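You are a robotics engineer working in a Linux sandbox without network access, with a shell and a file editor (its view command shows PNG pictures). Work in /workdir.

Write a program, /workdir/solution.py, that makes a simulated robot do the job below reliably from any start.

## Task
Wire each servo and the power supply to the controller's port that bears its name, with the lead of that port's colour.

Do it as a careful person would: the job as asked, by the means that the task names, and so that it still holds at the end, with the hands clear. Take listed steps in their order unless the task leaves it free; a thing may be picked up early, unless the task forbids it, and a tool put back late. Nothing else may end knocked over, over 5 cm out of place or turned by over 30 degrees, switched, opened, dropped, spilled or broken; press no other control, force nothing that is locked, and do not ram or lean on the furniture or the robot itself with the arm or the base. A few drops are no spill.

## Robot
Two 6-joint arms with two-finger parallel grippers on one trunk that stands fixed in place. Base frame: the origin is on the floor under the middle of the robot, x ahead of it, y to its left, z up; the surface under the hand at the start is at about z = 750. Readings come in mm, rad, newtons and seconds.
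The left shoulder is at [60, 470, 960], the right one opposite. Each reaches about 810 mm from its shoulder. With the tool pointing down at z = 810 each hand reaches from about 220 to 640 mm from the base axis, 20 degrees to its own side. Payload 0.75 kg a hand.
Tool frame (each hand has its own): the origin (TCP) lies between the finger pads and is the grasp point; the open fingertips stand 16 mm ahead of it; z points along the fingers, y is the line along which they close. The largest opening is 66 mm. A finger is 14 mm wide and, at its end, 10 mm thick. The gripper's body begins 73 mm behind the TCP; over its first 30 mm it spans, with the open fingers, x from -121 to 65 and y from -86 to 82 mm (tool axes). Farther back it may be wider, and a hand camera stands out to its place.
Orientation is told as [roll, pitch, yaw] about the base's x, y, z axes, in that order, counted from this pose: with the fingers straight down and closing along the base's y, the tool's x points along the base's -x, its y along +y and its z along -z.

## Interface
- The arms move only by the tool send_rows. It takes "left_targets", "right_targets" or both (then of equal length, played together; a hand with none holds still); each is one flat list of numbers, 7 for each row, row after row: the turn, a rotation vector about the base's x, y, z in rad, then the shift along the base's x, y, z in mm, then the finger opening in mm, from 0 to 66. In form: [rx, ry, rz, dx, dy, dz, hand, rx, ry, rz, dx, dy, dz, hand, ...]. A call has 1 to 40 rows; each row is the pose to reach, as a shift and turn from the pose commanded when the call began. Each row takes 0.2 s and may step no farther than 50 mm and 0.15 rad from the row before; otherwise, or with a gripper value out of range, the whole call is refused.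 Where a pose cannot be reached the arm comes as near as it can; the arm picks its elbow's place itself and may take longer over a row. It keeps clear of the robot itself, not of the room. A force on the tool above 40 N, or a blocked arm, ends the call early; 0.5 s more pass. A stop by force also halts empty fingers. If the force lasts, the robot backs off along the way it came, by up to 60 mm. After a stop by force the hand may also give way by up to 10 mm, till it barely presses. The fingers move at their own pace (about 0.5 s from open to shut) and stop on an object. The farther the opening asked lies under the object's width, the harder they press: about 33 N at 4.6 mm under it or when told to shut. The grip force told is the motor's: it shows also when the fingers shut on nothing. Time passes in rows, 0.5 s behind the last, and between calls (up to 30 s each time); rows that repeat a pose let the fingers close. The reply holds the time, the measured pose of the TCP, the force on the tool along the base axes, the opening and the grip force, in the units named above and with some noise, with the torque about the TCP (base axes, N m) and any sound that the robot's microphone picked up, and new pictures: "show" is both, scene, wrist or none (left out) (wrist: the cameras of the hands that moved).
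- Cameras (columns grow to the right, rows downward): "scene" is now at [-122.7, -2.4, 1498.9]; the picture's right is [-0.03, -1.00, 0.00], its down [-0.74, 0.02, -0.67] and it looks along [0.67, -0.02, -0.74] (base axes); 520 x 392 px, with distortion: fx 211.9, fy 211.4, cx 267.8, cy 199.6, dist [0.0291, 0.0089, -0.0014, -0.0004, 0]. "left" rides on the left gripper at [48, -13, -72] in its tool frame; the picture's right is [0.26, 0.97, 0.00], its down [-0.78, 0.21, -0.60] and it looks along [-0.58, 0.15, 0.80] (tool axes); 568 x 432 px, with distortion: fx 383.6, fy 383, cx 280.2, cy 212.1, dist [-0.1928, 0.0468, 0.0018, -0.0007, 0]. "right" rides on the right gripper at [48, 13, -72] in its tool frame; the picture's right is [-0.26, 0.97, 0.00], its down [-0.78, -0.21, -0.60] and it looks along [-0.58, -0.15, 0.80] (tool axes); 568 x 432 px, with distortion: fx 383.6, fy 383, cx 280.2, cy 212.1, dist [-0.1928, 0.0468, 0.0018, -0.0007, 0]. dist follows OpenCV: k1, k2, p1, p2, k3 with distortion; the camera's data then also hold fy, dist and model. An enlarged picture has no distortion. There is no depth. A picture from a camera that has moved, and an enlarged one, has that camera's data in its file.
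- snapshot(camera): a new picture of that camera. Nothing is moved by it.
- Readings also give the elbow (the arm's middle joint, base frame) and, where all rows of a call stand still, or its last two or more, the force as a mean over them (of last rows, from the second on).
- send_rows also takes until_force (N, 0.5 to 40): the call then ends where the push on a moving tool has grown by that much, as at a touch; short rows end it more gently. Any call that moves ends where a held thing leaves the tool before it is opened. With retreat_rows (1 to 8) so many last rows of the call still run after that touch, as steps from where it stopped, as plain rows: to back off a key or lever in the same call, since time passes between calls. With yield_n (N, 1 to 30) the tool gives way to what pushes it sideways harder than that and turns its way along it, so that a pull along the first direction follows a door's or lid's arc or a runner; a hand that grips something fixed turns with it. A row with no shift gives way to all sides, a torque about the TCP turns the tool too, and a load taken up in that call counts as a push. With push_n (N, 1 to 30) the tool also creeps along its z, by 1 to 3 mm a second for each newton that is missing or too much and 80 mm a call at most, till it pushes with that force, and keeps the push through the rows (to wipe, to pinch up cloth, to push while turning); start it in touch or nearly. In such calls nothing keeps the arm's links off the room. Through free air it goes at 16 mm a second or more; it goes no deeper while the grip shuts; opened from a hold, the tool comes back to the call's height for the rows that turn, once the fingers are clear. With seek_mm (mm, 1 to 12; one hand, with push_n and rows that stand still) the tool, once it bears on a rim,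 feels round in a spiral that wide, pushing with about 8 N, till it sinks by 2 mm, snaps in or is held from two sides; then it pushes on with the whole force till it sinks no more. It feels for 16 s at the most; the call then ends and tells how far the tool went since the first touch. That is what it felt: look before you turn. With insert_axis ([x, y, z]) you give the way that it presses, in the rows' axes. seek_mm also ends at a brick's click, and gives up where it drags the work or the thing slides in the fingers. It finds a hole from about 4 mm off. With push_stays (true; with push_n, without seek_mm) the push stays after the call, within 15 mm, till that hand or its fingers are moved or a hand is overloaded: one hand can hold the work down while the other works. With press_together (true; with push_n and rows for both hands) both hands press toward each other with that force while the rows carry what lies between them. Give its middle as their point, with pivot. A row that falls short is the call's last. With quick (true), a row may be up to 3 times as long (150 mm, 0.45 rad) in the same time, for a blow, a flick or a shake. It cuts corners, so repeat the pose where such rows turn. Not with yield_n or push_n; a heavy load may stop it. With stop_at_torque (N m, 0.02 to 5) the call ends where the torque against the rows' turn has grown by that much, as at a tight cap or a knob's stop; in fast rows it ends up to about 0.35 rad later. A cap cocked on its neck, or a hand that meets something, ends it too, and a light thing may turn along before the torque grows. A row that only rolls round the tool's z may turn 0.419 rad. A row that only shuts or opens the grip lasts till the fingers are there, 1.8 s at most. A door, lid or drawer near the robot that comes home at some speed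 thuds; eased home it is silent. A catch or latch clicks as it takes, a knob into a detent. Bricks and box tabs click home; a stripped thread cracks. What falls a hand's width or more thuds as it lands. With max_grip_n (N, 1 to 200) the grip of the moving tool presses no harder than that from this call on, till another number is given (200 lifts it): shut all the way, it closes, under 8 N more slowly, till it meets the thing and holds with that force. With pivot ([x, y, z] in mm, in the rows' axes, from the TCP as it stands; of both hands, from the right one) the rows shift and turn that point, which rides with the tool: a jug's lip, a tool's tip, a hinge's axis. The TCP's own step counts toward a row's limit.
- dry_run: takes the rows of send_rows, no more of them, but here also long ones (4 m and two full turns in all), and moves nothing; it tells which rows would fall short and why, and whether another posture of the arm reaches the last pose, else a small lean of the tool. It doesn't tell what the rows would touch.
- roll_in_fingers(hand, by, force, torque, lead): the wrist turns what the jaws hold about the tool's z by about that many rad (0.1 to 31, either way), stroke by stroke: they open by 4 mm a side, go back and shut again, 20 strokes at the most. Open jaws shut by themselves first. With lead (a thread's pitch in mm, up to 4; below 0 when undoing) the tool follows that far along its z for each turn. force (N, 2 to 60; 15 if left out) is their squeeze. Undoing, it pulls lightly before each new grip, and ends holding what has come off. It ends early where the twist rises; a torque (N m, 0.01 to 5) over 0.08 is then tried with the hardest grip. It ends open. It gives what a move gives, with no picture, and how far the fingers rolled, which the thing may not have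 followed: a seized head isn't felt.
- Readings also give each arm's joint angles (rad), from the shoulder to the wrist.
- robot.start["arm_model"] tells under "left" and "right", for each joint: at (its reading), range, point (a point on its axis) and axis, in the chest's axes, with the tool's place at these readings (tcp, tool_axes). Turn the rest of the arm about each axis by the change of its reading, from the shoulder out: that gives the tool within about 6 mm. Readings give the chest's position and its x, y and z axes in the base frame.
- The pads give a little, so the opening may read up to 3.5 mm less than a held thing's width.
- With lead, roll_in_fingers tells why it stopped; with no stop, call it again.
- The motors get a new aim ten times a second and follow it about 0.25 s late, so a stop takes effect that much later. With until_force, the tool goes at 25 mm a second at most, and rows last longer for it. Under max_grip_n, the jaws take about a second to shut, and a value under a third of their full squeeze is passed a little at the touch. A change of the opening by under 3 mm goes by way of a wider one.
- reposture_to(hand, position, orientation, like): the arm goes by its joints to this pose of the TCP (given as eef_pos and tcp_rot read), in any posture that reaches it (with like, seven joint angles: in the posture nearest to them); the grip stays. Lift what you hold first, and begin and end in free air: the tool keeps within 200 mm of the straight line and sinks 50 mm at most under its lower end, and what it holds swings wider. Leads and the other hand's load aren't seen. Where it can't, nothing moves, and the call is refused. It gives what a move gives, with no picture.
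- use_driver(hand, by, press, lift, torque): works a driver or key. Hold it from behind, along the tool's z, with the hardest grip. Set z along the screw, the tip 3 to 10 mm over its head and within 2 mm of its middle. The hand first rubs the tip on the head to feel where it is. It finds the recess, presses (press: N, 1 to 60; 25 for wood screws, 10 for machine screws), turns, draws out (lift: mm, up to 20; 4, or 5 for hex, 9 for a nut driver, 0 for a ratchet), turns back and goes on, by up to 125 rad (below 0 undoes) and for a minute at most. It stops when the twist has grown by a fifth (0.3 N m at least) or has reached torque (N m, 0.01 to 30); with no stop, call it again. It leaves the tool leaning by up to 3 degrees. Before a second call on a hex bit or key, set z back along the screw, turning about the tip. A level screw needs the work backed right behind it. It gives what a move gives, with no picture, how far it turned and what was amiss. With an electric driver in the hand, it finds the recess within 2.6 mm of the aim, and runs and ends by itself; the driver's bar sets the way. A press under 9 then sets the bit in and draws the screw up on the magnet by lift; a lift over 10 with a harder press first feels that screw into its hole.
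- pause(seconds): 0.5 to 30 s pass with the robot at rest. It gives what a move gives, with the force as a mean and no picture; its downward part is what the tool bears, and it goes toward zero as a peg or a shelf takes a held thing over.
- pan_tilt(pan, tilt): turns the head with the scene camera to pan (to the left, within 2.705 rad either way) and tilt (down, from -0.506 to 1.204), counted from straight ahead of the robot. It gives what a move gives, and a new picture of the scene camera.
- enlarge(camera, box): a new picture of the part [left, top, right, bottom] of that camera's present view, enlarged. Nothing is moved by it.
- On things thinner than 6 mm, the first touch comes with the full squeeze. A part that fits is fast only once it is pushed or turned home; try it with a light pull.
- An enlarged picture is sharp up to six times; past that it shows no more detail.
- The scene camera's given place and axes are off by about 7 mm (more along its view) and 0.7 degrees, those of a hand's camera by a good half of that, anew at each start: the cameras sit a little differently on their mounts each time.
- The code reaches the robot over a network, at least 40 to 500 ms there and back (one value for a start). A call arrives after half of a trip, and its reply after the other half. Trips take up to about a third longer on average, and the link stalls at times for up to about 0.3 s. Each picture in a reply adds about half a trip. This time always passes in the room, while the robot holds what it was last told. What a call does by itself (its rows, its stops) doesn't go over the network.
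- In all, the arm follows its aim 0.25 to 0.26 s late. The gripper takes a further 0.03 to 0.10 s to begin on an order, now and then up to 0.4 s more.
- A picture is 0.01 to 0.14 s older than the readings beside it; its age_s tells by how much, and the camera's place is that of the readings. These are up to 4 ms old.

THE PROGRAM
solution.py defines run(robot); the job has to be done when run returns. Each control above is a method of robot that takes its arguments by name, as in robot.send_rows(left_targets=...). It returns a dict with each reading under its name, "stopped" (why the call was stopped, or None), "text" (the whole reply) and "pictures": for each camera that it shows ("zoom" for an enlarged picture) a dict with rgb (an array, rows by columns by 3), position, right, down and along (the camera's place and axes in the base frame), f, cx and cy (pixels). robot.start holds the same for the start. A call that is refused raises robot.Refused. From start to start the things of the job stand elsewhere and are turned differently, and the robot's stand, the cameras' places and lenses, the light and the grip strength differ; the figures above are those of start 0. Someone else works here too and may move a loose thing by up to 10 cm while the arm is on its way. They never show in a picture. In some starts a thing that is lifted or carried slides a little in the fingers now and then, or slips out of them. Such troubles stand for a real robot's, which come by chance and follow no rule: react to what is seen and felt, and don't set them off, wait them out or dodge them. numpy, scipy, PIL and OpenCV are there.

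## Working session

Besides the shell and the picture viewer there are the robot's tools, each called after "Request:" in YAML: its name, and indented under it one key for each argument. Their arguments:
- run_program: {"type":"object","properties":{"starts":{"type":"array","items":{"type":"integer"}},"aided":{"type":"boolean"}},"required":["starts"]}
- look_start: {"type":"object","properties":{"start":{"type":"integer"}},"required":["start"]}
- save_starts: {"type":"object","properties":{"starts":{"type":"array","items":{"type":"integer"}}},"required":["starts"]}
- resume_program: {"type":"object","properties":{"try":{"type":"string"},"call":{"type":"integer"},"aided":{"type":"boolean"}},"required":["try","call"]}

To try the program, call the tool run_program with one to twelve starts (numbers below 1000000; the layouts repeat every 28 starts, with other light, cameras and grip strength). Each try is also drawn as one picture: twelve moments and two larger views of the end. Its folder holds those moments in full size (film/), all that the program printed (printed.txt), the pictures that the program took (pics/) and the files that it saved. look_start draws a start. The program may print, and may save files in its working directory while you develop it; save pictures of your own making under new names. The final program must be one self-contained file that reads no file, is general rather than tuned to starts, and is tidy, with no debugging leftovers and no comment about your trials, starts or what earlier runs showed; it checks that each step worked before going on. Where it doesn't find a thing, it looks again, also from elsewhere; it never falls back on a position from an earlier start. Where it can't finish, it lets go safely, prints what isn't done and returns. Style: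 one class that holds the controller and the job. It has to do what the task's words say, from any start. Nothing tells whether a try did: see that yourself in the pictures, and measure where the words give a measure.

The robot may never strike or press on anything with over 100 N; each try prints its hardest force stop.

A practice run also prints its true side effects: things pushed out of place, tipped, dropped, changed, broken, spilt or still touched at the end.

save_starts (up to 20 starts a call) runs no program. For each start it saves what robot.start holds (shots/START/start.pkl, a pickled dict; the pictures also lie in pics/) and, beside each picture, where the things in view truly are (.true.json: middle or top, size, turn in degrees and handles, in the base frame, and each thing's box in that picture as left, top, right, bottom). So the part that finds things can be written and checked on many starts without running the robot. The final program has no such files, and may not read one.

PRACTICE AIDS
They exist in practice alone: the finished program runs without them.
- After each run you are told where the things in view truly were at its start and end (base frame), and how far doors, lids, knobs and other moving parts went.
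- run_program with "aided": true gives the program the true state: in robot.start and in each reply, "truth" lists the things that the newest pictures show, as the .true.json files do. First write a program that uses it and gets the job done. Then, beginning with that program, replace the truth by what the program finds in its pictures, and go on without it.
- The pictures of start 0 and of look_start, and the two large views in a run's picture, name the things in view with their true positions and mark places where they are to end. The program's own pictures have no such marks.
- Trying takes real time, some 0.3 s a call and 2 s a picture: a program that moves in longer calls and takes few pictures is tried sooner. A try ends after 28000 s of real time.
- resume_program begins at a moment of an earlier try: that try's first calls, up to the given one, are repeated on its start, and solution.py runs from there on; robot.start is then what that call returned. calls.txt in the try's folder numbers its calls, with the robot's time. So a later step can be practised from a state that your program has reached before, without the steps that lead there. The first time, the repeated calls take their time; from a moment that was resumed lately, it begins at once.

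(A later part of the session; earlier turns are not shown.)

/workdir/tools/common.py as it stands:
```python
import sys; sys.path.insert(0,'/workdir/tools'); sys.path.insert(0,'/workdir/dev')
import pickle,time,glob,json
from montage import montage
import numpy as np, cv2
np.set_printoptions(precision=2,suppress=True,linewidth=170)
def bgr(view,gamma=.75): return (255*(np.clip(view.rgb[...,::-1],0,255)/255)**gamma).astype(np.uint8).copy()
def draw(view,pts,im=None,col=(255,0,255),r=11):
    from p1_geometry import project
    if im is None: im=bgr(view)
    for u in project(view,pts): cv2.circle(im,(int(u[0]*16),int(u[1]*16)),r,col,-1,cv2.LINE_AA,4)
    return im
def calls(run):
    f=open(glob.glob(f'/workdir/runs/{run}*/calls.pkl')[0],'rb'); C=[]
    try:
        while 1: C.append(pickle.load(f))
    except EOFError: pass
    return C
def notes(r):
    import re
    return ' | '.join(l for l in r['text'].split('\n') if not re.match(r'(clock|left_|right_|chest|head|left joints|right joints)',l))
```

```bash
cd /workdir; sed -n 1,400p dev/p4_job.py
```

```text
from p3_arm import *  # dev
from devlog import log, show, show_cloud, Recorder, notes, K, angles  # dev


class Trouble(Exception):
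    """A step did not work."""


class Wiring:
    """Controls the robot and does the job."""

    def __init__(self, robot):
        self.robot, self.reply = robot, robot.start
        self.scene, self.rail, self.head = make_view(robot.start["pictures"]["scene"]), np.eye(4), np.eye(4)
        self.sockets, self.loose, self.order, self.tried, self.crossings = [], [], [], [], {}
        self.shadows, self.leads, self.berths, self.arms = {}, {}, {}, {}
        for hand, side in HANDS.items():
            camera = inverse(self.reading(hand)) @ make_view(robot.start["pictures"][hand]).pose
            shoulder = np.add(robot.start["arm_model"][hand]["point"][1], robot.start["chest position"])
            self.arms[hand] = Record(shoulder=shoulder, mount=pose(camera[:3, :3], CAMERA_MOUNT * (1, side, 1)),
                                     lessons=[], opening=66.0, held=None)

    # Where the hands are.

    def reading(self, hand):
        rotation = Rotation.from_euler("xyz", self.reply[hand + "_tcp_rot"]).as_matrix() @ TOOL_DOWN
        return inverse(self.rail) @ pose(rotation, self.reply[hand + "_eef_pos"])

    def width(self, hand):
        return self.reply[hand + "_grip_width"]

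    def force(self, hand):
        return self.reply[hand + "_wrist_force"] @ self.rail[:3, :3]

    def shoulder(self, hand):
        return carry(inverse(self.rail), self.arms[hand].shoulder)

    def error(self, hand, reading):
        return expected_error(posture_of(self.shoulder(hand), reading), self.arms[hand].lessons)

    def tool(self, hand):
        """The tool's true pose, as far as it is known."""
        return nudged(self.reading(hand), self.error(hand, self.reading(hand))[0])

    def way_to(self, hand, target):
        """The twist of the readings that brings the tool to a true pose."""
        reading = target
        for _ in range(2):
            reading = nudged(target, -self.error(hand, reading)[0])
        return twist_between(self.reading(hand), reading)

    def as_read(self, hand, tool):
        """Roughly what a hand reads at a true pose."""
        lessons = self.arms[hand].lessons
        return nudged(tool, -lessons[0].error) if lessons else tool

    def strain(self, hand, *tools):
        return max(strain(self.shoulder(hand), self.as_read(hand, tool)) for tool in tools)

    # Moving.

    def rows(self, hand, twists):
        rows = np.array(twists) @ np.kron(np.eye(2), self.rail[:3, :3].T)
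        return {hand + "_targets": np.c_[rows, np.full(len(rows), self.arms[hand].opening)].ravel().tolist()}

    def can_pass(self, hand, tools):
        """Whether the robot's own check lets a hand pass through two poses; it is asked when the other hand rests."""
        if any(self.reading(other)[2, 3] < SAFE_Z + 60 for other in HANDS if other != hand):
            return True
        now = self.tool(hand)
        first, last = (np.arctan2(-tool[0, 1], tool[1, 1]) for tool in (now, tools[0]))
        tools = [pose(turn(yaw * Z) @ TOOL_DOWN, (*place[:2], max(place[2], SAFE_Z)))
                 for yaw, place in ((first, now[:3, 3]), ((first + last) / 2, (now[:3, 3] + tools[0][:3, 3]) / 2))] + tools
        text = self.robot.dry_run(**self.rows(hand, [self.way_to(hand, tool) for tool in tools]))["text"]
        if "fall short" in text: log("   dry:", text[:200])  # dev
        return not set("34") & set(text.partition("fall short: row")[2].partition("(")[0])

    def send(self, hand, twists, **options):
        arm = self.arms[hand]
        self.reply = self.robot.send_rows(**self.rows(hand, twists), **options)
        if notes(self.reply): log("   NOTE:", notes(self.reply)[:220], self.reply[hand + "_wrist_force"])  # dev
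        if arm.held and self.width(hand) < 9:
            arm.held = None
            raise Trouble("a plug slipped out of the fingers")

    def shift(self, hand, twist):
        distance = np.linalg.norm(twist[3:])
        count = int(max(np.linalg.norm(twist[:3]) / 0.082, distance / 27, 2 * distance ** (1 / 3))) + 1
        self.send(hand, easing(count) * twist)

    def go(self, hand, target, within=8.0):
        """Go straight to a pose, then make up for what the soft joints fall short, without pressing on anything."""
        self.shift(hand, self.way_to(hand, target))
        made_up = np.zeros(6)
        for attempt in range(6):
            miss, force = self.way_to(hand, target), self.force(hand)
            if force[2] > TOUCH_FORCE and -6 < miss[5] < 0:
                miss[5] = max(0, force[2] - TOUCH_FORCE - 3) / 2
            made_up += miss
            if (np.abs(miss / spread(within + 1, within)).max() < 1 or np.abs(made_up / spread(12, 32 + within)).max() > 1
                    or force @ miss[3:] < -2 * TOUCH_FORCE * np.linalg.norm(miss[3:])):
                break
            self.shift(hand, miss)
        miss = self.way_to(hand, target)
        log("   go", hand, target[:3, 3], "n", attempt, "miss", miss * K, "F", self.reply[hand + "_wrist_force"])  # dev
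        if np.abs(miss / spread(within + 4, within + 5)).max() > 1:
            raise Trouble("the hand did not get where it was sent")

    def follow(self, hand, path):
        """Pass through poses without stopping at each."""
        while path:
            path = path_through([self.tool(hand)] + path)
            self.send(hand, [self.way_to(hand, tool) for tool in path[:MOST_ROWS]])
            if self.reply["stopped"]:
                raise Trouble("the hand was stopped on its way")
            path = path[MOST_ROWS:]

    def run_up(self, hand, target, way, within):
        """Reach a pose by the same run-up again and again, so that the joints' friction is the same each time."""
        back = np.r_[0, 0, 0, -way]
        for gain in (1, 1, 0.7, 0.5, 0.5, 0.5, 0.5, 0.5):
            miss = gain * self.way_to(hand, target)
            self.send(hand, np.r_[easing(4) * (miss + back), miss + (1 - easing(10)) * back])
            miss = self.way_to(hand, target)
            miss[3:] -= 0.5 * (miss[3:] @ unit(way)) * unit(way)
            if (np.abs(miss / spread(within + 0.5, within)).max() < 1 or np.abs(miss / spread(12, 20)).max() > 1
                    or self.force(hand) @ unit(way) < -2 * TOUCH_FORCE):
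                break
        log("   run_up", hand, target[:3, 3], "gain", gain, "miss", self.way_to(hand, target) * K, "F", self.reply[hand + "_wrist_force"])  # dev
        if np.abs(miss / spread(within + 3, within + 3)).max() > 1:
            raise Trouble("the hand did not get where it was sent")

    def grip(self, hand, opening):
        self.arms[hand].opening = opening
        self.send(hand, np.zeros((3, 6)))

    def rise(self, hand):
        if self.tool(hand)[2, 3] < SAFE_Z - 15:
            self.shift(hand, np.r_[0, 0, 0, -10, 0, SAFE_Z - self.tool(hand)[2, 3]])

    def rest(self, hand):
        """Take a hand out of the head's sight, and turn its wrist back if that has flipped over."""
        self.rise(hand)
        self.shift(hand, twist_between(self.reading(hand), inverse(self.rail) @ pose(TOOL_DOWN, RESTS[hand])))
        if self.reply[hand + "_joint angles"][5] < 0:
            log("TROUBLE wrist flipped", self.reply[hand + "_joint angles"])  # dev
            self.reply = self.robot.reposture_to(hand=hand, position=list(RESTS[hand]), orientation=[0, 0, 0],
                                                 like=self.robot.start[hand + "_joint angles"])

    # Looking with the head.

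    def zoom(self, low, high):
        """An enlarged view from the head of a box in the rail's frame."""
        to_rail = inverse(self.rail) @ self.head
        pixels = project(seen_from(self.scene, to_rail @ self.scene.pose), box_corners(low, high))
        size = np.array(self.scene.rgb.shape[1::-1])
        half = size * min(0.5, (np.ptp(pixels, axis=0) / size).max() / 2)
        middle = np.clip((pixels.min(0) + pixels.max(0)) / 2, half, size - half)
        box = np.r_[middle - half, middle + half].round().astype(int).tolist()
        view = make_view(self.robot.enlarge(camera="scene", box=box)["pictures"]["zoom"])
        return seen_from(view, to_rail @ view.pose)

    def find_rail(self):
        """Find the rail, the ports, and the device that bears each port's name."""
        for side in (0, 1, -1):
            self.reply = self.robot.pan_tilt(pan=0.35 * side, tilt=0.92)
            self.scene, self.rail = make_view(self.reply["pictures"]["scene"]), np.eye(4)
            rail, ports = find_controller([self.zoom((350, 200 * side - 300, TABLE_Z), (650, 200 * side + 300, TABLE_Z + TOP_Z))])
            if rail is None:
                continue
            self.rail = rail
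            views = [self.zoom((-20, y - 150, 0), (40, y + 150, TOP_Z)) for y in (0, -260, 260)]
            found = fit(views[:1], rail_outline(ports), np.eye(4), spread((0.7, 0.7, 3), 8), 3.5)
            devices = find_devices([seen_from(view, inverse(found.pose) @ view.pose) for view in views], ports)
            log("rail", rail[:3, 3], found.pose[:3, 3], found.count, found.share, [(d.colour, round(float(d.y), 1), d.pale) for d in devices])  # dev
            if found.share > 0.6 and devices:
                seen = rail @ fit(views, rail_outline(ports + devices), found.pose, spread(0.5, 3), 1.5).pose
                self.rail = pose(turn(heading(seen) * Z), (*seen[:2, 3], TABLE_Z))
                self.head, self.sockets = self.rail @ inverse(seen), ports + devices
                return
        raise Trouble("the controller and the named devices were not found")

    def survey(self):
        """See which sockets are taken, where the loose plugs are and how the leads lie."""
        views = [self.zoom((-250, y - 170, 0), (15, y + 170, 55)) for y in range(-250, 900, 270)]
        for socket in self.sockets:
            socket.short = shortfall(best_view(views, socket_pose(socket)[:3, 3]), socket)
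            socket.taken = socket.short is not None
        self.list_loose(views)
        if len(self.loose) < sum(not socket.taken for socket in self.sockets):
            views += [self.zoom((-330, y - 190, 0), (70, y + 190, 0)) for y in (-400, 0, 440)]
            self.list_loose(views)
        self.eye, self.shadows, self.crossings = views[0].pose[:3, 3], find_leads(views), find_crossings(views)
        log("  crossings", self.crossings)  # dev
        self.raise_leads()
        self.list_hidden()
        show("survey", Record(rgb=mosaic(views, grid(TABLE_XS[:40:-1], TABLE_YS[:80:-1], origin=3 * Z))))  # dev

    def list_loose(self, views):
        self.loose = []
        for plug in find_plugs(views, HUES, TABLE_XS, TABLE_YS):
            mates = self.plugs_of(plug.colour)
            if len(mates) < len(self.sockets_of(plug.colour, taken=False)) and self.is_loose(plug, mates):
                found = track_plug(plug.view, plug.colour, plug.pose, spread((3, 3, 6), (3, 3, 1)), (0, 90))
                if found.share > (0.9 if on_its_side(found.pose) else 0.6):
                    plug.pose = found.pose
                self.loose.append(Record(colour=plug.colour, pose=plug.pose, seen=True))
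                log("  plug", plug.colour, plug.pose[:3, 3], angles(plug.pose), round(plug.score, 2), round(found.share, 2))  # dev

    def is_loose(self, plug, mates):
        """Whether a patch of colour is a loose plug, and not a port's label, a plug in a socket or its own mate."""
        eye, place = plug.view.pose[:3, 3], plug.pose[:3, 3]
        x, y, _ = eye + (place - eye) * (SOCKET_Z - eye[2]) / (place[2] - eye[2])
        seated = [np.hypot(x - SEATED_X, y - socket.y) for socket in self.sockets_of(plug.colour, taken=True)]
        others = seated + [np.linalg.norm(mate.pose[:3, 3] - place) for mate in mates]
        return (plug.score > 2.0 and all(22 < distance < CABLE_LENGTH + 90 for distance in others)
                and not (place[0] > 25 and abs(y) < 2.2 * PORT_PITCH))

    def list_hidden(self):
        """Take a plug that is not seen to be where its cable goes out of sight."""
        for colour in HUES:
            ends = [plug.pose for plug in self.plugs_of(colour)]
            ends += [socket_pose(socket) for socket in self.sockets_of(colour, taken=True)]
            if len(ends) == 1 and (pieces := cable_pieces(ends[0], self.leads[colour], int(CABLE_LENGTH / 10))):
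                place = pieces[-1] @ pose(turn(np.pi * Z), (-BODY[0] - SLEEVE, 0, 0))
                self.loose.append(Record(colour=colour, pose=place, seen=False))
                log("  plug hidden", colour, place[:3, 3], angles(place), len(pieces))  # dev

    def raise_leads(self, second=None):
        self.leads = {colour: raise_lead(self.eye, flat, colour, self.sockets, second) for colour, flat in self.shadows.items()}

    def plugs_of(self, colour):
        """The loose plugs of a lead, from right to left."""
        return sorted((plug for plug in self.loose if plug.colour == colour), key=lambda plug: plug.pose[1, 3])

    def sockets_of(self, colour, taken):
        """The taken or the free sockets of a lead, from right to left."""
        return sorted((socket for socket in self.sockets if socket.colour == colour and socket.taken == taken),
                      key=lambda socket: socket.y)

    # Looking with the hands.

    def look(self, hand):
        self.reply = self.robot.pause(seconds=0.5)
        view = make_view(self.robot.snapshot(camera=hand)["pictures"][hand])
        view.tool, view.opening = self.tool(hand), self.width(hand)
        view.pose = view.tool @ self.arms[hand].mount
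        view.fingers = [carry(view.tool, solid) for solid in finger_solids(view.opening + 1, 0.8)]
        return view

    def learn(self, hand, view, sockets, solids=()):
        """Measure the hand's true pose against the labels and sockets in a view."""
        reading, tcp = self.reading(hand), view.tool[:3, 3]
        sigma = np.clip(1.3 * self.error(hand, reading)[1], spread(0.5, 1.5), spread(3, (12, 12, 6)))
        outline_of = rail_outline(sockets, [*view.fingers, *solids], tcp)
        found = track(view, outline_of, pose(None, tcp), sigma, 2.5, tries=3)
        true = inverse(found.pose @ pose(None, -tcp)) @ view.tool
        good = found.count > 15 and found.share > 0.6 and np.abs(twist_between(view.tool, true) / sigma).max() < 4
        log("  learn", hand, found.count, round(found.share, 2), twist_between(view.tool, true) * K, "sd", sigma * K, good)  # dev
        show("learn", view, carry(found.pose, outline_of(view, found.pose)[:, :3]))  # dev
        if good:
            noise = 4 * np.linalg.inv(found.information + np.diag(spread(20, 50) ** -2.0)) + np.diag(spread(0.1, 0.25) ** 2)
            self.arms[hand].lessons.append(Record(**vars(posture_of(self.shoulder(hand), reading)),
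                                                  error=twist_between(reading, true), noise=noise))
        return good

    def calibrate(self, hand):
        """Find where the hand's camera sits from the fingers' outline, and the arm's error from the rail."""
        arm, side = self.arms[hand], HANDS[hand]
        stands = [pose(TOOL_DOWN, (-105, side * y, SAFE_Z - 20)) for y in np.arange(100, 440, 20)]
        for stand in [stand for stand in stands if self.strain(hand, stand) < 0.3][::3]:
            self.go(hand, stand)
            views = []
            for opening in (36, 66):
                self.grip(hand, opening)
                views.append(seen_from(self.look(hand), arm.mount))
            guess = search(views[0], finger_outline(views[0].opening), np.eye(4), spread(0.3, 4), 2.0)
            found = fit(views, lambda view, _: finger_outline(view.opening), np.eye(4), spread(0.3, 4), 1.5, guess)
            log("fingers", hand, (inverse(found.pose) @ arm.mount)[:3, 3], found.count, found.share)  # dev
            show("fingers", views[0], carry(found.pose, finger_outline(views[0].opening)[:, :3]))  # dev
            if found.share > 0.6:
                arm.mount = inverse(found.pose) @ arm.mount
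                if self.sight(hand, stand[1, 3] - side * 60, 0):
                    for y, yaw in ((130, -60), (240, 0), (200, 60)):
                        self.sight(hand, side * y, side * yaw)
                    return
        raise Trouble(f"the {hand} hand's camera could not be calibrated")

    def sight(self, hand, y, yaw):
        """Look at the rail from about this place and yaw, to learn the arm's error there."""
        stands = [(pose(turn(np.radians(yaw) * Z), (-70 - abs(yaw) / 3, y + offset, SAFE_Z - 28)) @ gripping(pitch), offset, pitch)
                  for offset, pitch in product(range(-160, 161, 20), (24, 17, 10))]
        stand = min(stands, key=lambda s: 5 * max(0.5, self.strain(hand, s[0])) + abs(s[1]) / 100 - s[2] / 15)[0]
        self.go(hand, stand)
        return self.learn(hand, self.look(hand), self.sockets)

    def see_plug(self, view, plug):
        """Correct a plug's pose from a hand's view; false if no such plug is near its place."""
        xs, ys = (np.arange(middle - 45, middle + 45) for middle in plug.pose[:2, 3])
        best = Record(share=0.62)
        for guess in [plug.pose] + [other.pose for other in find_plugs([view], [plug.colour], xs, ys)[:1]]:
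            found = track_plug(view, plug.colour, guess, spread(7, 4), ROLLS, view.fingers)
            log("  see", plug.colour, found.pose[:3, 3], angles(found.pose), found.count, round(found.share, 2))  # dev
            show("see", view, carry(found.pose, body_outline(plug.colour, view.fingers)(view, found.pose)[:, :3]))  # dev
            if found.share > best.share:
                best, plug.pose, plug.seen = found, found.pose, True
            if best.share > 0.8:
                break
        return best.share > 0.62

    def see_held(self, hand):
        """Measure how the plug sits in the fingers."""
        held, view = self.arms[hand].held, self.look(hand)
        own, fingers = seen_from(view, self.arms[hand].mount), finger_solids(view.opening + 1, 0.8)
        for guess, sigma, rolls, share in ((squared(held.pose), spread((1.5, 3, 1.5), (1.5, 0.08, 1.5)), (0,), 0.8),
                                           (squared(held.pose), spread((2, 9, 2), (5, 0.08, 5)), (0, 90), 0.8),
                                           (held.pose, spread(8, (4, 0.4, 4)), ROLLS, 0.7)):
            found = track_plug(own, held.colour, guess, sigma, rolls, fingers)
            log("  held", found.pose[:3, 3], angles(TOOL_DOWN @ found.pose[:3, :3]), found.count, round(found.share, 2), "at", (view.tool @ found.pose)[:3, 3], "w", view.opening)  # dev
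            show("held", own, carry(found.pose, body_outline(held.colour, fingers)(own, found.pose)[:, :3]))  # dev
            if found.share > share:
                held.pose = found.pose
                break
        return view

    # Handling a plug.

    def hover(self, step):
        """Bring the hand to where it can come straight down for a step."""
        hand, hover = step.hand, drawn_back(tool_for(step.place, step.grip), HOVER)
        if np.abs(twist_between(self.tool(hand), hover) / spread(12, 14)).max() > 1:
            self.rise(hand)
            self.arms[hand].opening = step.grip.opening
            self.go(hand, shifted(hover, (SAFE_Z - hover[2, 3]) * Z), 20)
        self.arms[hand].opening = step.grip.opening
        self.go(hand, hover, 4)

    def pick(self, step):
        """Come down on a plug, looking at it on the way, and shut the fingers on it."""
        hand, plug, tool = step.hand, step.plug, tool_for(step.place, step.grip)
        self.run_up(hand, drawn_back(tool, 15), 22 * tool[:3, 2], 1.5)
        before = plug.pose
        if self.see_plug(self.look(hand), plug):
            correction = twist_between(upright(before, 0), upright(plug.pose, 0))
            if np.abs(correction / spread(15, 8)).max() > 1:
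                raise Trouble(f"the {plug.colour} plug has moved")
            tool = tool_for(nudged(step.place, correction), step.grip)
        self.go(hand, tool, 1.0)
        seat = inverse(self.tool(hand)) @ plug.pose
        self.grip(hand, 0)
        log("  closed", self.width(hand), "before", seat[:3, 3], angles(TOOL_DOWN @ seat[:3, :3]))  # dev
        if not 9.5 < self.width(hand) < 17.5:
            raise Trouble(f"the fingers did not shut squarely on the {plug.colour} plug")
        self.arms[hand].held = Record(colour=plug.colour, pose=squared(seat), origin=plug.pose, socket=plug.socket,
                                      berth=plug.berth, hoist=plug.hoist)

    def lift(self, hand):
        """Lift the held plug backward, out from under any cable and away from the rail."""
        self.go(hand, drawn_back(self.tool(hand), 30))
        self.see_held(hand)

    def route(self, held, start, end):
        if held.hoist:
            return hoisting_route(start, end, roll_in_fingers(held.pose))
        if (end[1, 3] - start[1, 3]) * held.origin[1, 0] > 100:
            return towing_route(start, end, held.origin)
        return direct_route(start, end)

    def carry_over(self, hand, tool, height):
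        """Take the held plug to a height over a pose of the tool, tilting the hand on the way as the arm needs it."""
        held, start = self.arms[hand].held, self.tool(hand)
        end = shifted(tool, (height - (tool @ held.pose)[2, 3]) * Z)
        places, options = self.route(held, start @ held.pose, end @ held.pose), []
        for rank, tilt in enumerate(np.radians((0, 11, 22, -11, 33))):
            stations = [place @ inverse(held.pose) @ pose(turn(tilt * Y)) for place in places]
            path = path_through([start] + (kept := [tool for tool in stations if self.strain(hand, tool) < 0.9]) + [end])
            efforts = np.maximum(0, np.array([self.strain(hand, passed) for passed in path]) - 0.5)
            options.append(Record(path=path, cost=efforts @ efforts + 0.25 * (len(stations) - len(kept)) + 0.05 * rank))
            options[-1].kept = kept  # dev
        log("  route", [tuple(int(v) for v in t[:3, 3]) for t in min(options, key=lambda o: o.cost).kept[:3]], np.array([o.cost for o in options]))  # dev
        self.follow(hand, min(options, key=lambda option: option.cost).path)
        self.go(hand, end, 6)

    def holding_at(self, hand, socket, short):
        """The tool's pose that puts the held plug so far short of being home."""
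        held = self.arms[hand].held.pose
        home = rolled(socket_pose(socket), fitting_roll(held, socket)) @ inverse(held)
        others = [Record(**{**vars(other), "taken": other.taken and other is not socket}) for other in self.sockets]
        if abs(home[2, 1]) > 0.35 or clearance(home, 16, obstacles(others)) < 0.5 or self.strain(hand, home) > 1.25:
            raise Trouble(f"the {socket.colour} plug sits badly in the fingers")
        return shifted(home, -short * X)

    def check_aim(self, hand, socket):
        """Measure both the plug in the fingers and the hand before the socket; false if the socket is not seen."""
        view = self.see_held(hand)
        plug = carry(view.tool @ self.arms[hand].held.pose, box_corners(-BODY - 1, BODY + (NOSE + 1, 1, 1)))
        return self.learn(hand, view, [other for other in self.sockets if abs(other.y - socket.y) < 3.5 * PORT_PITCH], [plug])

    def insert(self, hand, socket):
        self.carry_over(hand, self.holding_at(hand, socket, 52), CARRY_Z)
```

```bash
cd /workdir; sed -n 400,775p dev/p4_job.py
```

```text
        self.carry_over(hand, self.holding_at(hand, socket, 52), CARRY_Z)
        sighted = self.check_aim(hand, socket)
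        for seek in (4, 4, 6):
            self.go(hand, self.holding_at(hand, socket, 34), 3)
            for short, within in ((22, 2.5), (15, 1.5)):
                self.run_up(hand, self.holding_at(hand, socket, short), 20 * X, within)
                sighted |= self.check_aim(hand, socket)
            if sighted:
                self.run_up(hand, shifted(self.holding_at(hand, socket, 11), (0, 0.4 * HANDS[hand], 0.5)), 22 * X, 0.7)
                if self.push_home(hand, 2, seek_mm=seek):
                    return
                self.shift(hand, np.r_[0, 0, 0, -26, 0, 0])
                self.see_held(hand)
        raise Trouble(f"the {socket.colour} plug did not go in")

    def push_home(self, hand, rows, **options):
        """Push the held plug in; it is home if it snapped or has gone all the way, and stays under a light pull."""
        held = self.arms[hand].held
        self.send(hand, np.zeros((rows, 6)), push_n=15 if options else 10, insert_axis=self.rail[:3, 0].tolist(), **options)
        snapped = "snap" in self.reply["text"]
        log("  pushed", (self.tool(hand) @ held.pose)[:3, 3], self.force(hand))  # dev
        if not snapped:
            self.send(hand, np.zeros((5, 6)), yield_n=2)
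            log("  relaxed", (self.tool(hand) @ held.pose)[:3, 3], self.force(hand))  # dev
        self.shift(hand, np.r_[0, 0, 0, -3, 0, 0])
        sounds = self.reply["text"]
        self.see_held(hand)
        short = SEATED_X - (self.tool(hand) @ held.pose)[0, 3]
        log("  pulled; short", short, self.reply[hand + "_wrist_force"])  # dev
        return "pop" not in sounds and (snapped or short < 1.5)

    def let_go(self, hand):
        """Open the fingers and draw them back, wider if they rub on what they held."""
        self.arms[hand].held = None
        start, opening = self.tool(hand), max(30, self.arms[hand].opening, self.width(hand) + 14 * (self.arms[hand].opening == 0))
        for wider in (0, 8):
            self.grip(hand, min(66, opening + wider))
            self.shift(hand, self.way_to(hand, drawn_back(start, 22)))
            if np.linalg.norm(self.force(hand)) < 2 * TOUCH_FORCE:
                break
            self.shift(hand, self.way_to(hand, drawn_back(start, 4)))
        self.shift(hand, self.way_to(hand, drawn_back(start, 50)))

    def lay_down(self, hand):
        """Lay the held plug flat on an open part of the table; one that is on its side is turned over."""
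        held = self.arms[hand].held
        spot = self.resting_place(hand, self.tool(hand) @ held.pose)
        if not spot:
            raise Trouble(f"there is no place to lay the {held.colour} plug")
        tool = tool_for(spot.place, spot.grip)
        log("  lay down at", spot.place[:3, 3], angles(spot.place), "tool", tool[:3, 3], spot.cost)  # dev
        self.carry_over(hand, tool, 24 if held.hoist else CARRY_Z)
        self.go(hand, shifted(tool, 15 * Z), 4)
        self.go(hand, tool, 2.0)
        if held.berth is not None:
            held.berth[1, 3] = spot.place[1, 3]
        if abs(tool[2, 1]) > 0.4:
            aside = -np.sign(tool[2, 1]) * unit(tool[:3, 1] * (1, 1, 0))
            show("tip", self.zoom(tool[:3, 3] - 60, tool[:3, 3] + 60)); show("tip", self.look(hand))  # dev
            self.arms[hand].opening, self.arms[hand].held = 22, None
            self.shift(hand, np.r_[0, 0, 0, 24 * aside + 3 * Z])
            show("tip", self.zoom(tool[:3, 3] - 60, tool[:3, 3] + 60)); show("tip", self.look(hand))  # dev
        self.let_go(hand)

    # The steps of the job.

    def connect(self, step):
        self.pick(step)
        self.lift(step.hand)
        self.insert(step.hand, step.plug.socket)
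        self.let_go(step.hand)

    def reseat(self, step):
        """Push home again a plug that has been drawn partly out."""
        self.pick(step)
        self.push_home(step.hand, 10)
        self.let_go(step.hand)

    def move_plug(self, step):
        self.pick(step)
        self.lift(step.hand)
        self.lay_down(step.hand)

    def drag_cable(self, step):
        """Draw a plug that cannot be gripped into the open by its cable."""
        hand, tool = step.hand, tool_for(step.place, step.grip)
        self.run_up(hand, drawn_back(tool, 14), 22 * tool[:3, 2], 1.5)
        self.go(hand, tool, 1.5)
        self.grip(hand, 0)
        if self.reply["stopped"]:
            self.grip(hand, 0)
        log("  pinched", self.width(hand))  # dev
        show("pinch", self.look(hand))  # dev
        if not 0.8 < self.width(hand) < 4.5:
            raise Trouble(f"the fingers did not shut on the {step.plug.colour} cable alone")
        self.go(hand, drawn_back(tool, 10), 5)
        self.go(hand, shifted(tool, step.way + 9 * Z), 6)
        self.go(hand, shifted(tool, step.way + 3 * Z), 3)
        self.let_go(hand)

    # Planning.

    def in_the_way(self, plug, own_cable=True):
        """The points of the leads, less a plug itself and, if so asked, the low part of its own cable."""
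        own = self.leads[plug.colour]
        own = own[(np.linalg.norm(own[:, :2] - plug.pose[:2, 3], axis=1) > (36 if own_cable else 190))
                  | (own[:, 2] > plug.pose[2, 3] + 22)]
        return np.vstack([own] + [self.leads[colour] for colour in HUES if colour != plug.colour])

    def cheapest(self, steps, points, sockets):
        """The step that costs least once reach, room, crowding and earlier failures are counted."""
        steps, checked, boxes, refusals = sorted(steps, key=lambda step: -step.cost), [], obstacles(sockets), 0
        while (steps or checked) and refusals < 12:
            checked.sort(key=lambda step: -step.cost)
            if checked and (not steps or checked[-1].cost <= steps[-1].cost):
                step = checked.pop()
                tool = tool_for(step.place, step.grip)
                if self.can_pass(step.hand, [drawn_back(tool, 110), shifted(tool, (-3, 0, -3))]):
                    return step
                refusals += 1
                checked = [other for other in checked if other.hand != step.hand
                           or np.abs(twist_between(tool, tool_for(other.place, other.grip)) / spread(4, 6)).max() > 1]
                continue
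            step = steps.pop()
            tool = tool_for(step.place, step.grip)
            effort = self.strain(step.hand, tool, drawn_back(tool, HOVER))
            room = clearance(tool, step.grip.opening, boxes) if effort < 1 else 0
            if room > 3 and (overhang := self.overhang(tool, step.grip.opening)) < 15:
                step.cost += effort + max(0, 8 - room) / 6 + max(0, overhang + 10) / 8 + crowding(tool, step.grip, points)
                step.cost += sum(1.0 + 2.0 * (old.grip is step.grip) for old in self.tried
                                 if old.action == step.action and np.linalg.norm(old.place[:3, 3] - step.place[:3, 3]) < 15)
                checked.append(step)
        return None

    def overhang(self, tool, opening):
        """How far the low parts of the hand reach toward the robot's own base."""
        points = carry(self.rail @ tool, hand_points(round(opening)))
        return BASE_FRONT - points[points[:, 2] < BASE_TOP, 0].min(initial=1000)

    def insertions(self, socket, sockets):
        """The hands and grips with which a plug can be put into a socket, each with its cost."""
        boxes, costs = obstacles(sockets), {}
        for hand, grip in product(HANDS, grips(PLUG_PITCHES)):
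            key = hand, grip.settled.tobytes()
            if key not in costs:
                home = socket_pose(socket) @ grip.settled
                effort, room = self.strain(hand, home), clearance(home, 28, boxes)
                costs[key] = effort + max(0, 6 - room) / 6 if effort < 1 and room > 3 else None
            if costs[key] is not None:
                yield hand, grip, costs[key] + grip.cost

    def remoteness(self, held, lie, spots, insertions):
        """How far a plug that lies at each spot is from its berth, or from the reach of a hand that can connect it."""
        if held.berth is not None:
            return np.abs(spots - held.berth[:3, 3]) @ (1 / 4, 1 / 40, 0) + 10 * abs(heading(lie) - heading(held.berth))
        costs = [cost + 2 * np.maximum(0, stretch(self.shoulder(hand) - spots, self.as_read(hand, upright(lie) @ grip.pose)))
                 for hand, grip, cost in insertions if grip.cost < 0.8]
        return np.min(costs or 0, axis=0) + max(0, abs(heading(lie)) - 1)

    def tension(self, held, lie, spots):
        """The risk, for a plug that lies at each spot, that its cable bulges over the table's edge or is drawn taut."""
        mate = next(socket for socket in self.sockets if socket.colour == held.colour and socket is not held.socket)
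        bulge = 80 * max(0, np.pi / 2 - np.sign(held.socket.y - mate.y) * heading(lie))
        if not mate.taken:
            return brink(spots[:, 0] - bulge)
        chords = np.linalg.norm(spots - (-60, mate.y, 0), axis=1) - 0.8 * CABLE_LENGTH
        return brink(spots[:, 0] - bulge + 0.35 * np.minimum(0, chords)) + np.maximum(0, chords) / 10

    def resting_place(self, hand, plug):
        """Where and how to lay a held plug down: in its berth if it has one, else where it can be connected from."""
        held = self.arms[hand].held
        points = self.in_the_way(Record(colour=held.colour, pose=held.origin), own_cable=False)
        spots = grid(np.arange(-175.0, -50, 10), np.arange(TABLE_RIGHT + 60, BERTH_Y + 1, 15)).reshape(-1, 3)
        exposed = exposure(spots, points)
        costs = exposed + np.linalg.norm(spots - plug[:3, 3], axis=1) / 200
        grip, roll = Record(pose=inverse(held.pose), floor=0.5, opening=18), roll_in_fingers(held.pose)
        leans = [0.0] if held.socket.round else [flat - roll for flat in (-np.pi, 0, np.pi) if abs(flat - roll) < 1.9]
        turns = sum(old.plug.colour == held.colour for old in self.tried)
        steps, insertions, nearest = [], list(self.insertions(held.socket, self.sockets)), KDTree(spots)
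        for lean, bearing in product(leans, np.radians(np.arange(-105, 106, 15))):
            lie = rolled(pose(turn(bearing * Z), (BODY[1] + 0.5) * Z), roll + np.clip(lean, -MOST_LEAN, MOST_LEAN))
            swing = abs(bearing - heading(plug))
            extra = swing / 2 + swing ** 2 / 2 + 1.5 * (len(leans) > 1 and (lean > 0) == turns % 2)
            extra += exposed[nearest.query(spots - 45 * lie[:3, 0])[1]] / 2 + self.tension(held, lie, spots)
            steps += [Record(action=None, hand=hand, grip=grip, place=shifted(lie, spot), cost=cost)
                      for spot, cost in zip(spots, costs + extra + self.remoteness(held, lie, spots, insertions))]
        return self.cheapest(steps, points, self.sockets)

    def drag_for(self, plug, cost):
        """The best piece of a plug's cable to pinch, and the way to draw it."""
        points, steps = self.in_the_way(plug, own_cable=False), []
        pieces = cable_pieces(plug.pose, self.leads[plug.colour], 20)
        for k, piece in enumerate(piece for piece in pieces if piece[0, 3] > TABLE_FRONT and piece[1, 3] > TABLE_RIGHT):
            ways, costs = pulls(plug.pose, piece, points)
            for socket in self.sockets_of(plug.colour, taken=True):
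                costs += np.maximum(0, np.linalg.norm(piece[:3, 3] + ways - (-60, socket.y, 0), axis=1) + 10 * k - 0.8 * CABLE_LENGTH) / 10
            steps += [Record(action=self.drag_cable, hand=hand, grip=grip, place=piece, ways=ways, costs=costs,
                             cost=cost + grip.cost + abs(k - 1) / 8 + costs.min()) for hand, grip in product(HANDS, pinches())]
        step = self.cheapest(steps, points, self.sockets)
        end = step and self.cheapest([Record(action=None, hand=step.hand, grip=step.grip, place=shifted(step.place, way + 9 * Z),
                                             cost=cost, way=way) for way, cost in zip(step.ways, step.costs)], points, self.sockets)
        if end:
            step.way, step.cost = end.way, step.cost + (end.cost - step.costs.min()) / 2
            return step
        return None

    def unfitness(self, plug, hand, grip):
        """How badly a hand and a grip serve to take a plug to its berth, or else toward its socket."""
        goal = socket_pose(plug.socket) if plug.berth is None else plug.berth
        swing = abs(heading(upright(plug.pose, 0) @ grip.pose @ inverse(grip.settled)) - heading(goal))
        effort = self.strain(hand, goal @ grip.settled)
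        return min(1, effort / 2) + 3 * (effort > 1) * (0.55 - grip.settled[0, 2]) + 3 * (swing > 2.4)

    def step_for(self, plug):
        """Connect a plug that has no berth if it can be gripped well; else move it, or else drag it by its cable."""
        sockets = [Record(**{**vars(other), "taken": other.taken and other is not plug.socket}) for other in self.sockets]
        tilt = np.linalg.norm(twist_between(upright(plug.pose, 0), upright(plug.pose))[:3])
        places = [(upright(plug.pose, share), 5 * tilt * (1 - share)) for share in ((1, 0.5, 0) if tilt else (0,))]
        points, steps = self.in_the_way(plug), []
        if plug.berth is None and plug.seen and (plug.socket.round or not on_its_side(plug.pose)):
            action = self.reseat if plug.socket.taken else self.connect
            steps.append(self.cheapest([Record(action=action, hand=hand, grip=grip, place=place, cost=cost + extra)
                                        for hand, grip, cost in self.insertions(plug.socket, sockets) for place, extra in places],
                                       points, sockets))
        detour = 3 + sum(old.plug.socket is plug.socket and old.plug.berth is None and old.action != self.connect for old in self.tried)
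        if not plug.socket.taken and all(not step or step.cost > detour for step in steps):
            moves = [(hand, grip, detour + grip.cost + self.unfitness(plug, hand, grip)) for hand, grip in product(HANDS, grips(MOVE_PITCHES))]
            move = plug.seen and self.cheapest([Record(action=self.move_plug, hand=hand, grip=grip, place=place, cost=cost + extra)
                                                for (hand, grip, cost), (place, extra) in product(moves, places)], points, sockets)
            if move:
                steps.append(move)
                detour += min(2, self.unfitness(plug, move.hand, move.grip))
            if all(not step or step.cost > detour + 1.8 for step in steps):
                steps.append(self.drag_for(plug, detour + 0.8))
        best = min(filter(None, steps), key=lambda step: step.cost, default=None)
        if best:
            best.plug, best.failed = plug, False
            log("   option", best.action.__name__, plug.colour, plug.pose[:2, 3], best.hand, best.grip.par, best.cost)  # dev
        return best

    def make_plan(self):
        """Wire the leads from right to left, but begin with one that lies low; the others first wait on the left."""
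        starts = {socket.colour: socket.y for socket in sorted(self.sockets, key=lambda socket: -socket.y)}
        self.order = sorted(starts, key=starts.get)
        self.order[:2] = sorted(self.order[:2], key=lambda colour: sum(upper == colour for upper, _ in self.crossings))
        self.berths = {colour: pose(turn(np.pi / 2 * Z), (lane, BERTH_Y, BODY[2])) for colour, lane in zip(self.order[1:], LANES)}
        log("PLAN", self.order)  # dev

    def must_give_way(self, colour, sockets):
        """Whether a lead that has to wait lies in the way of one that goes into these sockets."""
        plugs = self.plugs_of(colour)
        if colour not in self.berths or len(plugs) < 2 or sum(old.plug.berth is self.berths[colour] for old in self.tried) >= 5:
            return False
        return plugs[0].pose[1, 3] < (self.berths[colour][1, 3] - LEAD_LENGTH - 100 if len(sockets) == 2 else sockets[0].y + 80)

    def left_plug(self, colour, berth, hoist):
        socket = self.sockets_of(colour, taken=False)[1]
        return Record(**vars(self.plugs_of(colour)[1]), socket=socket, berth=berth, hoist=hoist)

    def untwisting(self, upper, lower):
        """The left plug of a lead that is twisted round another, to be laid on the far side of that one."""
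        (x, y), beside = self.plugs_of(upper)[1].pose[:2, 3], self.plugs_of(lower)[1].pose[0, 3]
        return self.left_plug(upper, pose(turn(np.pi / 2 * Z), (beside + 65 * np.sign(beside - x), y, BODY[2])), False)

    def clearing(self, colours):
        """Groups of plugs by which to take leads out of the way: the upper leads first, twisted ones once undone."""
        twisted = [pair for pair, turns in self.crossings.items() if turns > 2 and set(pair) & set(colours)
                   and all(len(self.plugs_of(colour)) == 2 for colour in pair)
                   and sum(old.plug.berth is not None and not old.plug.hoist for old in self.tried) < 4]
        covered = {lower for upper, lower in self.crossings if upper in colours}.union(*twisted)
        yield [self.left_plug(colour, self.berths[colour], True) for colour in colours if colour not in covered]
        yield [self.untwisting(*pair) for pair in twisted]
        yield [self.left_plug(colour, self.berths[colour], True) for colour in colours if colour in covered]

    def agenda(self):
        """Groups of plugs to see to, the most urgent first: those that have come loose, then for lead after lead
        the later leads that are in its way, its right plug and its left plug."""
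        yield [Record(colour=socket.colour, pose=socket_pose(socket, socket.short), seen=True, socket=socket, berth=None, hoist=False)
               for socket in self.sockets if socket.taken and socket.short > (2.5 if self.loose else 1.0)
               and sum(old.action == self.reseat and old.plug.socket is socket for old in self.tried) < 3]
        order = sorted(filter(self.plugs_of, self.order), key=lambda colour: sum(old.failed and old.plug.colour == colour for old in self.tried) // 6)
        for rank, colour in enumerate(order):
            sockets = self.sockets_of(colour, taken=False)
            yield from self.clearing([other for other in order[rank + 1:] if self.must_give_way(other, sockets)])
            for plug, socket in zip(self.plugs_of(colour), sockets):
                yield [Record(**vars(plug), socket=socket, berth=None, hoist=False)]

    def next_step(self):
        for plugs in self.agenda():
            if step := min(filter(None, map(self.step_for, plugs)), key=lambda step: step.cost, default=None):
                return step
        return None

    # The job.

    def take_step(self, step):
        """Look at the place of a step from close by, plan it again with what is seen there, and do it."""
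        self.tried.append(step)
        self.hover(step)
        for _ in range(3):
            view = self.look(step.hand)
            self.raise_leads(view)
            show_cloud("cloud", view, self.leads)  # dev
            if not self.see_plug(view, step.plug) and step.action != self.drag_cable:
                raise Trouble(f"the {step.plug.colour} plug is not where it was")
            self.tried.pop()
            better = self.step_for(step.plug)
            self.tried.append(better or step)
            if not better:
                raise Trouble(f"the {step.plug.colour} plug cannot be reached")
            change = twist_between(*(tool_for(either.place, either.grip) for either in (step, better)))
            if better.hand != step.hand:
                self.rest(step.hand)
            settled, step = better.hand == step.hand and np.abs(change / spread(20, 20)).max() < 1, better
            self.hover(step)
            if settled:
                break
        log("DO", step.action.__name__, step.hand, step.plug.colour, step.place[:3, 3], "->", step.plug.socket.y, step.grip.par, step.cost, getattr(step, "way", ""))  # dev
        step.action(step)

    def recover(self, hand):
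        """Put down what a hand holds, and get it clear."""
        try:
            if self.force(hand)[2] > 2 * TOUCH_FORCE:
                self.shift(hand, np.r_[0, 0, 0, 0, 0, 15])
            if self.arms[hand].held and not self.arms[hand].held.socket.taken:
                tool = self.tool(hand)
                self.go(hand, shifted(tool, (min(0, -60 - tool[0, 3]), 0, 0)), 12)
                self.lay_down(hand)
                return
        except (Trouble, self.robot.Refused) as trouble:
            log("TROUBLE in recover", trouble)  # dev
            print(trouble)
        self.let_go(hand)

    def work(self):
        for hand in HANDS:
            self.rest(hand)
        self.find_rail()
        for hand in HANDS:
            self.calibrate(hand)
            self.rest(hand)
        self.survey()
        self.make_plan()
        while len(self.tried) < MOST_STEPS and (step := self.next_step()):
            log("STEP", step.action.__name__, step.hand, step.plug.colour, step.place[:3, 3], "->", step.plug.socket.y, step.grip.par, step.cost, getattr(step, "way", ""), "t", self.reply["clock"])  # dev
            try:
                self.take_step(step)
            except (Trouble, self.robot.Refused) as trouble:
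                log("TROUBLE", trouble)  # dev
                print(f"{trouble}; looking again")
                self.tried[-1].failed = True
                self.recover(self.tried[-1].hand)
            self.rest(self.tried[-1].hand)
            self.survey()

    def run(self):
        try:
            self.work()
        except (Trouble, self.robot.Refused) as trouble:
            print(trouble)
            for hand in HANDS:
                self.rest(hand)
        undone = [f"the {socket.colour} lead at its {'port' if socket.port else 'device'}"
                  for socket in self.sockets if not socket.taken or socket.short > 2.5]
        print("Not done: " + (", ".join(undone) or "all of the wiring") if undone or not self.sockets else "All leads are plugged in.")
        print("steps", len(self.tried), "failed", sum(s.failed for s in self.tried), "short:", [s.short and round(float(s.short), 1) for s in self.sockets])  # dev


def run(robot):
    robot = Recorder(robot)  # dev
    Wiring(robot).run()
```

```bash
cd /workdir/runs; for s in 7293 7304 7306; do echo == $s; grep -n -B22 "sits badly" 028_start$s/out.txt | grep -E "DO|closed|held|TROUBLE|learn|run_up" | cut -c1-200; done
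```

```text
== 7293
233-[304] DO connect right green [ -87.1 -131.8    8.1] -> -175.2 (18, 0, 0, 1, False) 0.0 
234-[306]    run_up right [ -88.6 -127.    35.3] gain 1 miss [ 0.1 -0.1  0.1  0.5  1.4  2. ] F [-0.8, -0.1, 2.0]
237-[311]   closed 14.9 before [ 0.9 -0.3 11.9] [-2.7 16.7  0.1]
239-[315]   held [ 1.6 -0.  11.1] [-0.7 15.7 -0.1] 44 0.83 at [ -89.5 -126.2   36.9] w 14.9
242-[319]   held [ 1.7 -0.  11.4] [-0.6 14.4 -0.3] 37 0.69 at [ -66.5 -175.7   78.3] w 14.8
243-[319]   held [ 2.7  0.  11. ] [-0.1  9.6  0.8] 49 0.91 at [ -67.5 -175.6   78.3] w 14.8
244-[319]   learn right 64 1.0 [-0.   0.   0.   0.2 -0.3 -0.2] sd [0.5 0.5 0.5 1.5 1.5 1.5] True
245:[319] TROUBLE the green plug sits badly in the fingers
== 7304
128-[164]    run_up right [-144.7 -126.6   32.4] gain 1 miss [-0.1 -0.   0.2 -0.6 -0.3 -0.8] F [0.9, 1.6, 3.1]
131-[168]   closed 14.9 before [ 0.3 -0.5 12.8] [-0.4 17.8  0.1]
133-[172]   held [ 0.   0.  12.7] [-0.  18.6  0. ] 47 0.98 at [-144.3 -126.    35.1] w 14.9
136-[176]   held [-0.6 -0.  12. ] [ 0.2 18.  -0.4] 15 0.0 at [ -66.  -280.6   79.8] w 14.9
137-[176]   held [ 2.7 -0.  12.2] [90.4  3.8 -2.9] 35 0.45 at [ -69.  -280.6   78.5] w 14.9
138-[176]   held [-1.9 -0.1 15.1] [-3.2 10.4 -5. ] 36 0.73 at [ -63.8 -280.7   77.2] w 14.9
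139-[176]   learn right 59 1.0 [-0.   0.   0.   0.5 -0.3 -0.1] sd [0.5 0.5 0.5 1.5 1.5 1.5] True
141-[179]    run_up right [ -41.2 -280.9   60.7] gain 1 miss [-0.1 -0.   0.   1.2  0.1  0.4] F [-5.1, -2.3, 0.1]
142-[181]   held [-2.7  0.  16.4] [-0.1  9.  -1.6] 23 0.64 at [ -36.6 -279.8   44.8] w 14.9
143-[181]   held [ 2.7 -0.  12.3] [90.6  2.9 -2.7] 38 0.49 at [ -42.7 -280.5   47.8] w 14.9
144-[181]   held [-1.8 -0.1 15.2] [-4.   9.1 -4.5] 36 0.77 at [ -37.7 -280.1   45.8] w 14.9
145-[181]   learn right 102 1.0 [-0.1 -0.1  0.1 -0.7  0.2 -0.2] sd [0.5 0.5 0.5 1.5 1.5 1.5] True
146-[182]    run_up right [ -33.7 -281.1   60.9] gain 1 miss [-0.   0.2 -0.1 -0.6  0.3  0.6] F [-5.7, -2.5, 1.8]
147-[184]   held [-1.9  0.  15.5] [ 0.1  9.3 -0.4] 14 0.0 at [ -28.6 -280.1   45.4] w 14.8
148-[184]   held [-0.2  0.  15.4] [ 0.6 -3.9 -1.5] 33 1.0 at [ -30.3 -280.2   45.3] w 14.8
149-[184]   learn right 60 0.92 [-0.1 -0.4  0.  -0.5 -0.  -0.2] sd [0.5 0.5 0.5 1.5 1.5 1.5] True
150:[184] TROUBLE the yellow plug sits badly in the fingers
== 7306
146-[190] DO connect right yellow [-121.9 -143.2    3.3] -> -280.0 (13, 8, 15, 0, False) 1.97 
147-[193]    run_up right [-127.3 -137.1   34.2] gain 0.7 miss [-0.  -0.1 -0.1 -0.3  0.4  0.6] F [0.3, 1.4, 2.1]
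150-[200]   closed 15.1 before [ 0.9  0.5 15.6] [ -6.8   7.2 -14.6]
152-[204]   held [ 1.9 -0.  11.5] [0.9 8.5 0.1] 53 1.0 at [-127.8 -134.4   36.8] w 15.0
153:[204] TROUBLE the yellow plug sits badly in the fingers
```

```bash
cd /workdir/runs; for s in 7291 7298; do echo == $s; grep -n -B8 "did not get" 028_start$s/out.txt | cut -c1-200; done; cat ../tools/dbg.py
```

```text
== 7291
227-[283]    go left [-80.5 477.2  65.5] n 0 miss [ 0.2  0.7  0.1 -2.  -0.3 -1.7] F [1.0, 0.8, 2.8]
228-[285]   see green [-74.5 433.4   6.5] [  1.9   0.1 -84.9] 78 1.0
229-[286]    option move_plug green [-74.5 433.4] left (33, 0, 0, 1, True) 4.92
230-[287]    go left [-78.  472.5  69.7] n 0 miss [ 0.1 -0.6  0.1  0.2  0.7  3.6] F [3.3, 3.0, -0.3]
231-[287] DO move_plug left green [-74.5 433.4   6.5] -> -175.2 (33, 0, 0, 1, True) 4.92 
232-[289]    run_up left [-75.9 449.2  33.6] gain 1 miss [ 0.   0.   0.1 -0.  -1.2  0.1] F [1.6, 1.4, 1.9]
233-[291]   see green [-75.1 434.    7.3] [ -0.9  -0.5 -85.7] 75 0.96
234-[292]    go left [-75.6 441.7  21. ] n 0 miss [ 0.2  1.1 -0.6 -1.1 -6.4 -7.3] F [-5.0, 5.4, 22.8]
235:[292] TROUBLE the hand did not get where it was sent
--
251-[309]    go left [-79.2 477.4  65.5] n 0 miss [-0.1  0.6  0.1 -3.6 -1.3 -3.2] F [1.7, 1.2, 1.9]
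252-[311]   see green [-74.5 433.4   6.1] [ -0.6  -2.8 -85.2] 77 0.99
253-[312]    option move_plug green [-74.5 433.4] left (33, 0, 0, -3, False) 6.36
254-[313]    go left [-78.1 476.6  65.5] n 0 miss [ 0.   0.1  0.9 -0.2  0.4  0.9] F [2.0, 0.7, 1.5]
255-[313] DO move_plug left green [-74.5 433.4   6.1] -> -175.2 (33, 0, 0, -3, False) 6.36 
256-[314]    run_up left [-76.1 453.2  29.4] gain 1 miss [-0.1  0.1 -0.5  0.  -1.  -1.8] F [0.8, 1.5, 2.2]
257-[316]   see green [-74.8 433.9   7.5] [ -0.9  -0.6 -85.5] 78 1.0
258-[317]    go left [-75.8 445.6  17.8] n 0 miss [ 0.   1.2 -0.8 -0.5 -7.  -9.2] F [-10.3, 3.6, 28.5]
259:[317] TROUBLE the hand did not get where it was sent
== 7298
225-[276]    go left [-80.6 474.9  65.5] n 0 miss [ 0.2  0.   0.3 -1.2  0.1 -1.2] F [0.3, 0.6, 2.9]
226-[278]   see green [-78.  432.3   6.3] [  1.2  -0.5 -86.8] 78 1.0
227-[279]    option move_plug green [-78.  432.3] left (33, 0, 0, 1, False) 4.39
228-[280]    go left [-80.2 471.5  65.5] n 0 miss [ 0.3 -0.   0.2  0.2 -0.7  2.1] F [2.8, 1.8, -0.5]
229-[280] DO move_plug left green [-78.  432.3   6.3] -> -175.6 (33, 0, 0, 1, False) 4.39 
230-[281]    run_up left [-78.9 448.2  29.4] gain 1 miss [-0.4  0.5 -0.3 -1.5 -0.3 -1.7] F [1.1, 0.5, 2.3]
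231-[283]   see green [-77.9 433.6   7.5] [ -1.1  -0.5 -87.4] 77 0.99
232-[284]    go left [-78.2 441.3  17.7] n 0 miss [  0.2   1.5  -0.7  -0.8  -6.1 -10.1] F [-9.1, 7.1, 33.2]
233:[284] TROUBLE the hand did not get where it was sent
"""dbg.py run from to [cols scale] [tag]: montage of the debug pictures between two calls."""
from common import *
run,a,b=sys.argv[1],int(sys.argv[2]),int(sys.argv[3]); cols=int(sys.argv[4]) if len(sys.argv)>4 else 4; sc=float(sys.argv[5]) if len(sys.argv)>5 else .7
tags=sys.argv[6].split(',') if len(sys.argv)>6 else ['']
F=sorted(glob.glob(f'/workdir/runs/{run}*/dbg/*.jpg'),key=lambda f:(int(f.split('/')[-1].split('_')[0]),f))
F=[f for f in F if a<=int(f.split('/')[-1].split('_')[0])<=b and any(t in f for t in tags)]
print(len(F)); montage([cv2.imread(f) for f in F[:24]],'/workdir/view/m.png',cols,sc)
```

```bash
cd /workdir/tools; python3 dbg.py 028_start7304 170 185 4 0.7 held; cp ../view/m.png ../view/a.png; python3 dbg.py 028_start7291 270 296 3 0.8 survey,see,cloud; cp ../view/m.png ../view/b.png
```

```text
9
4
```

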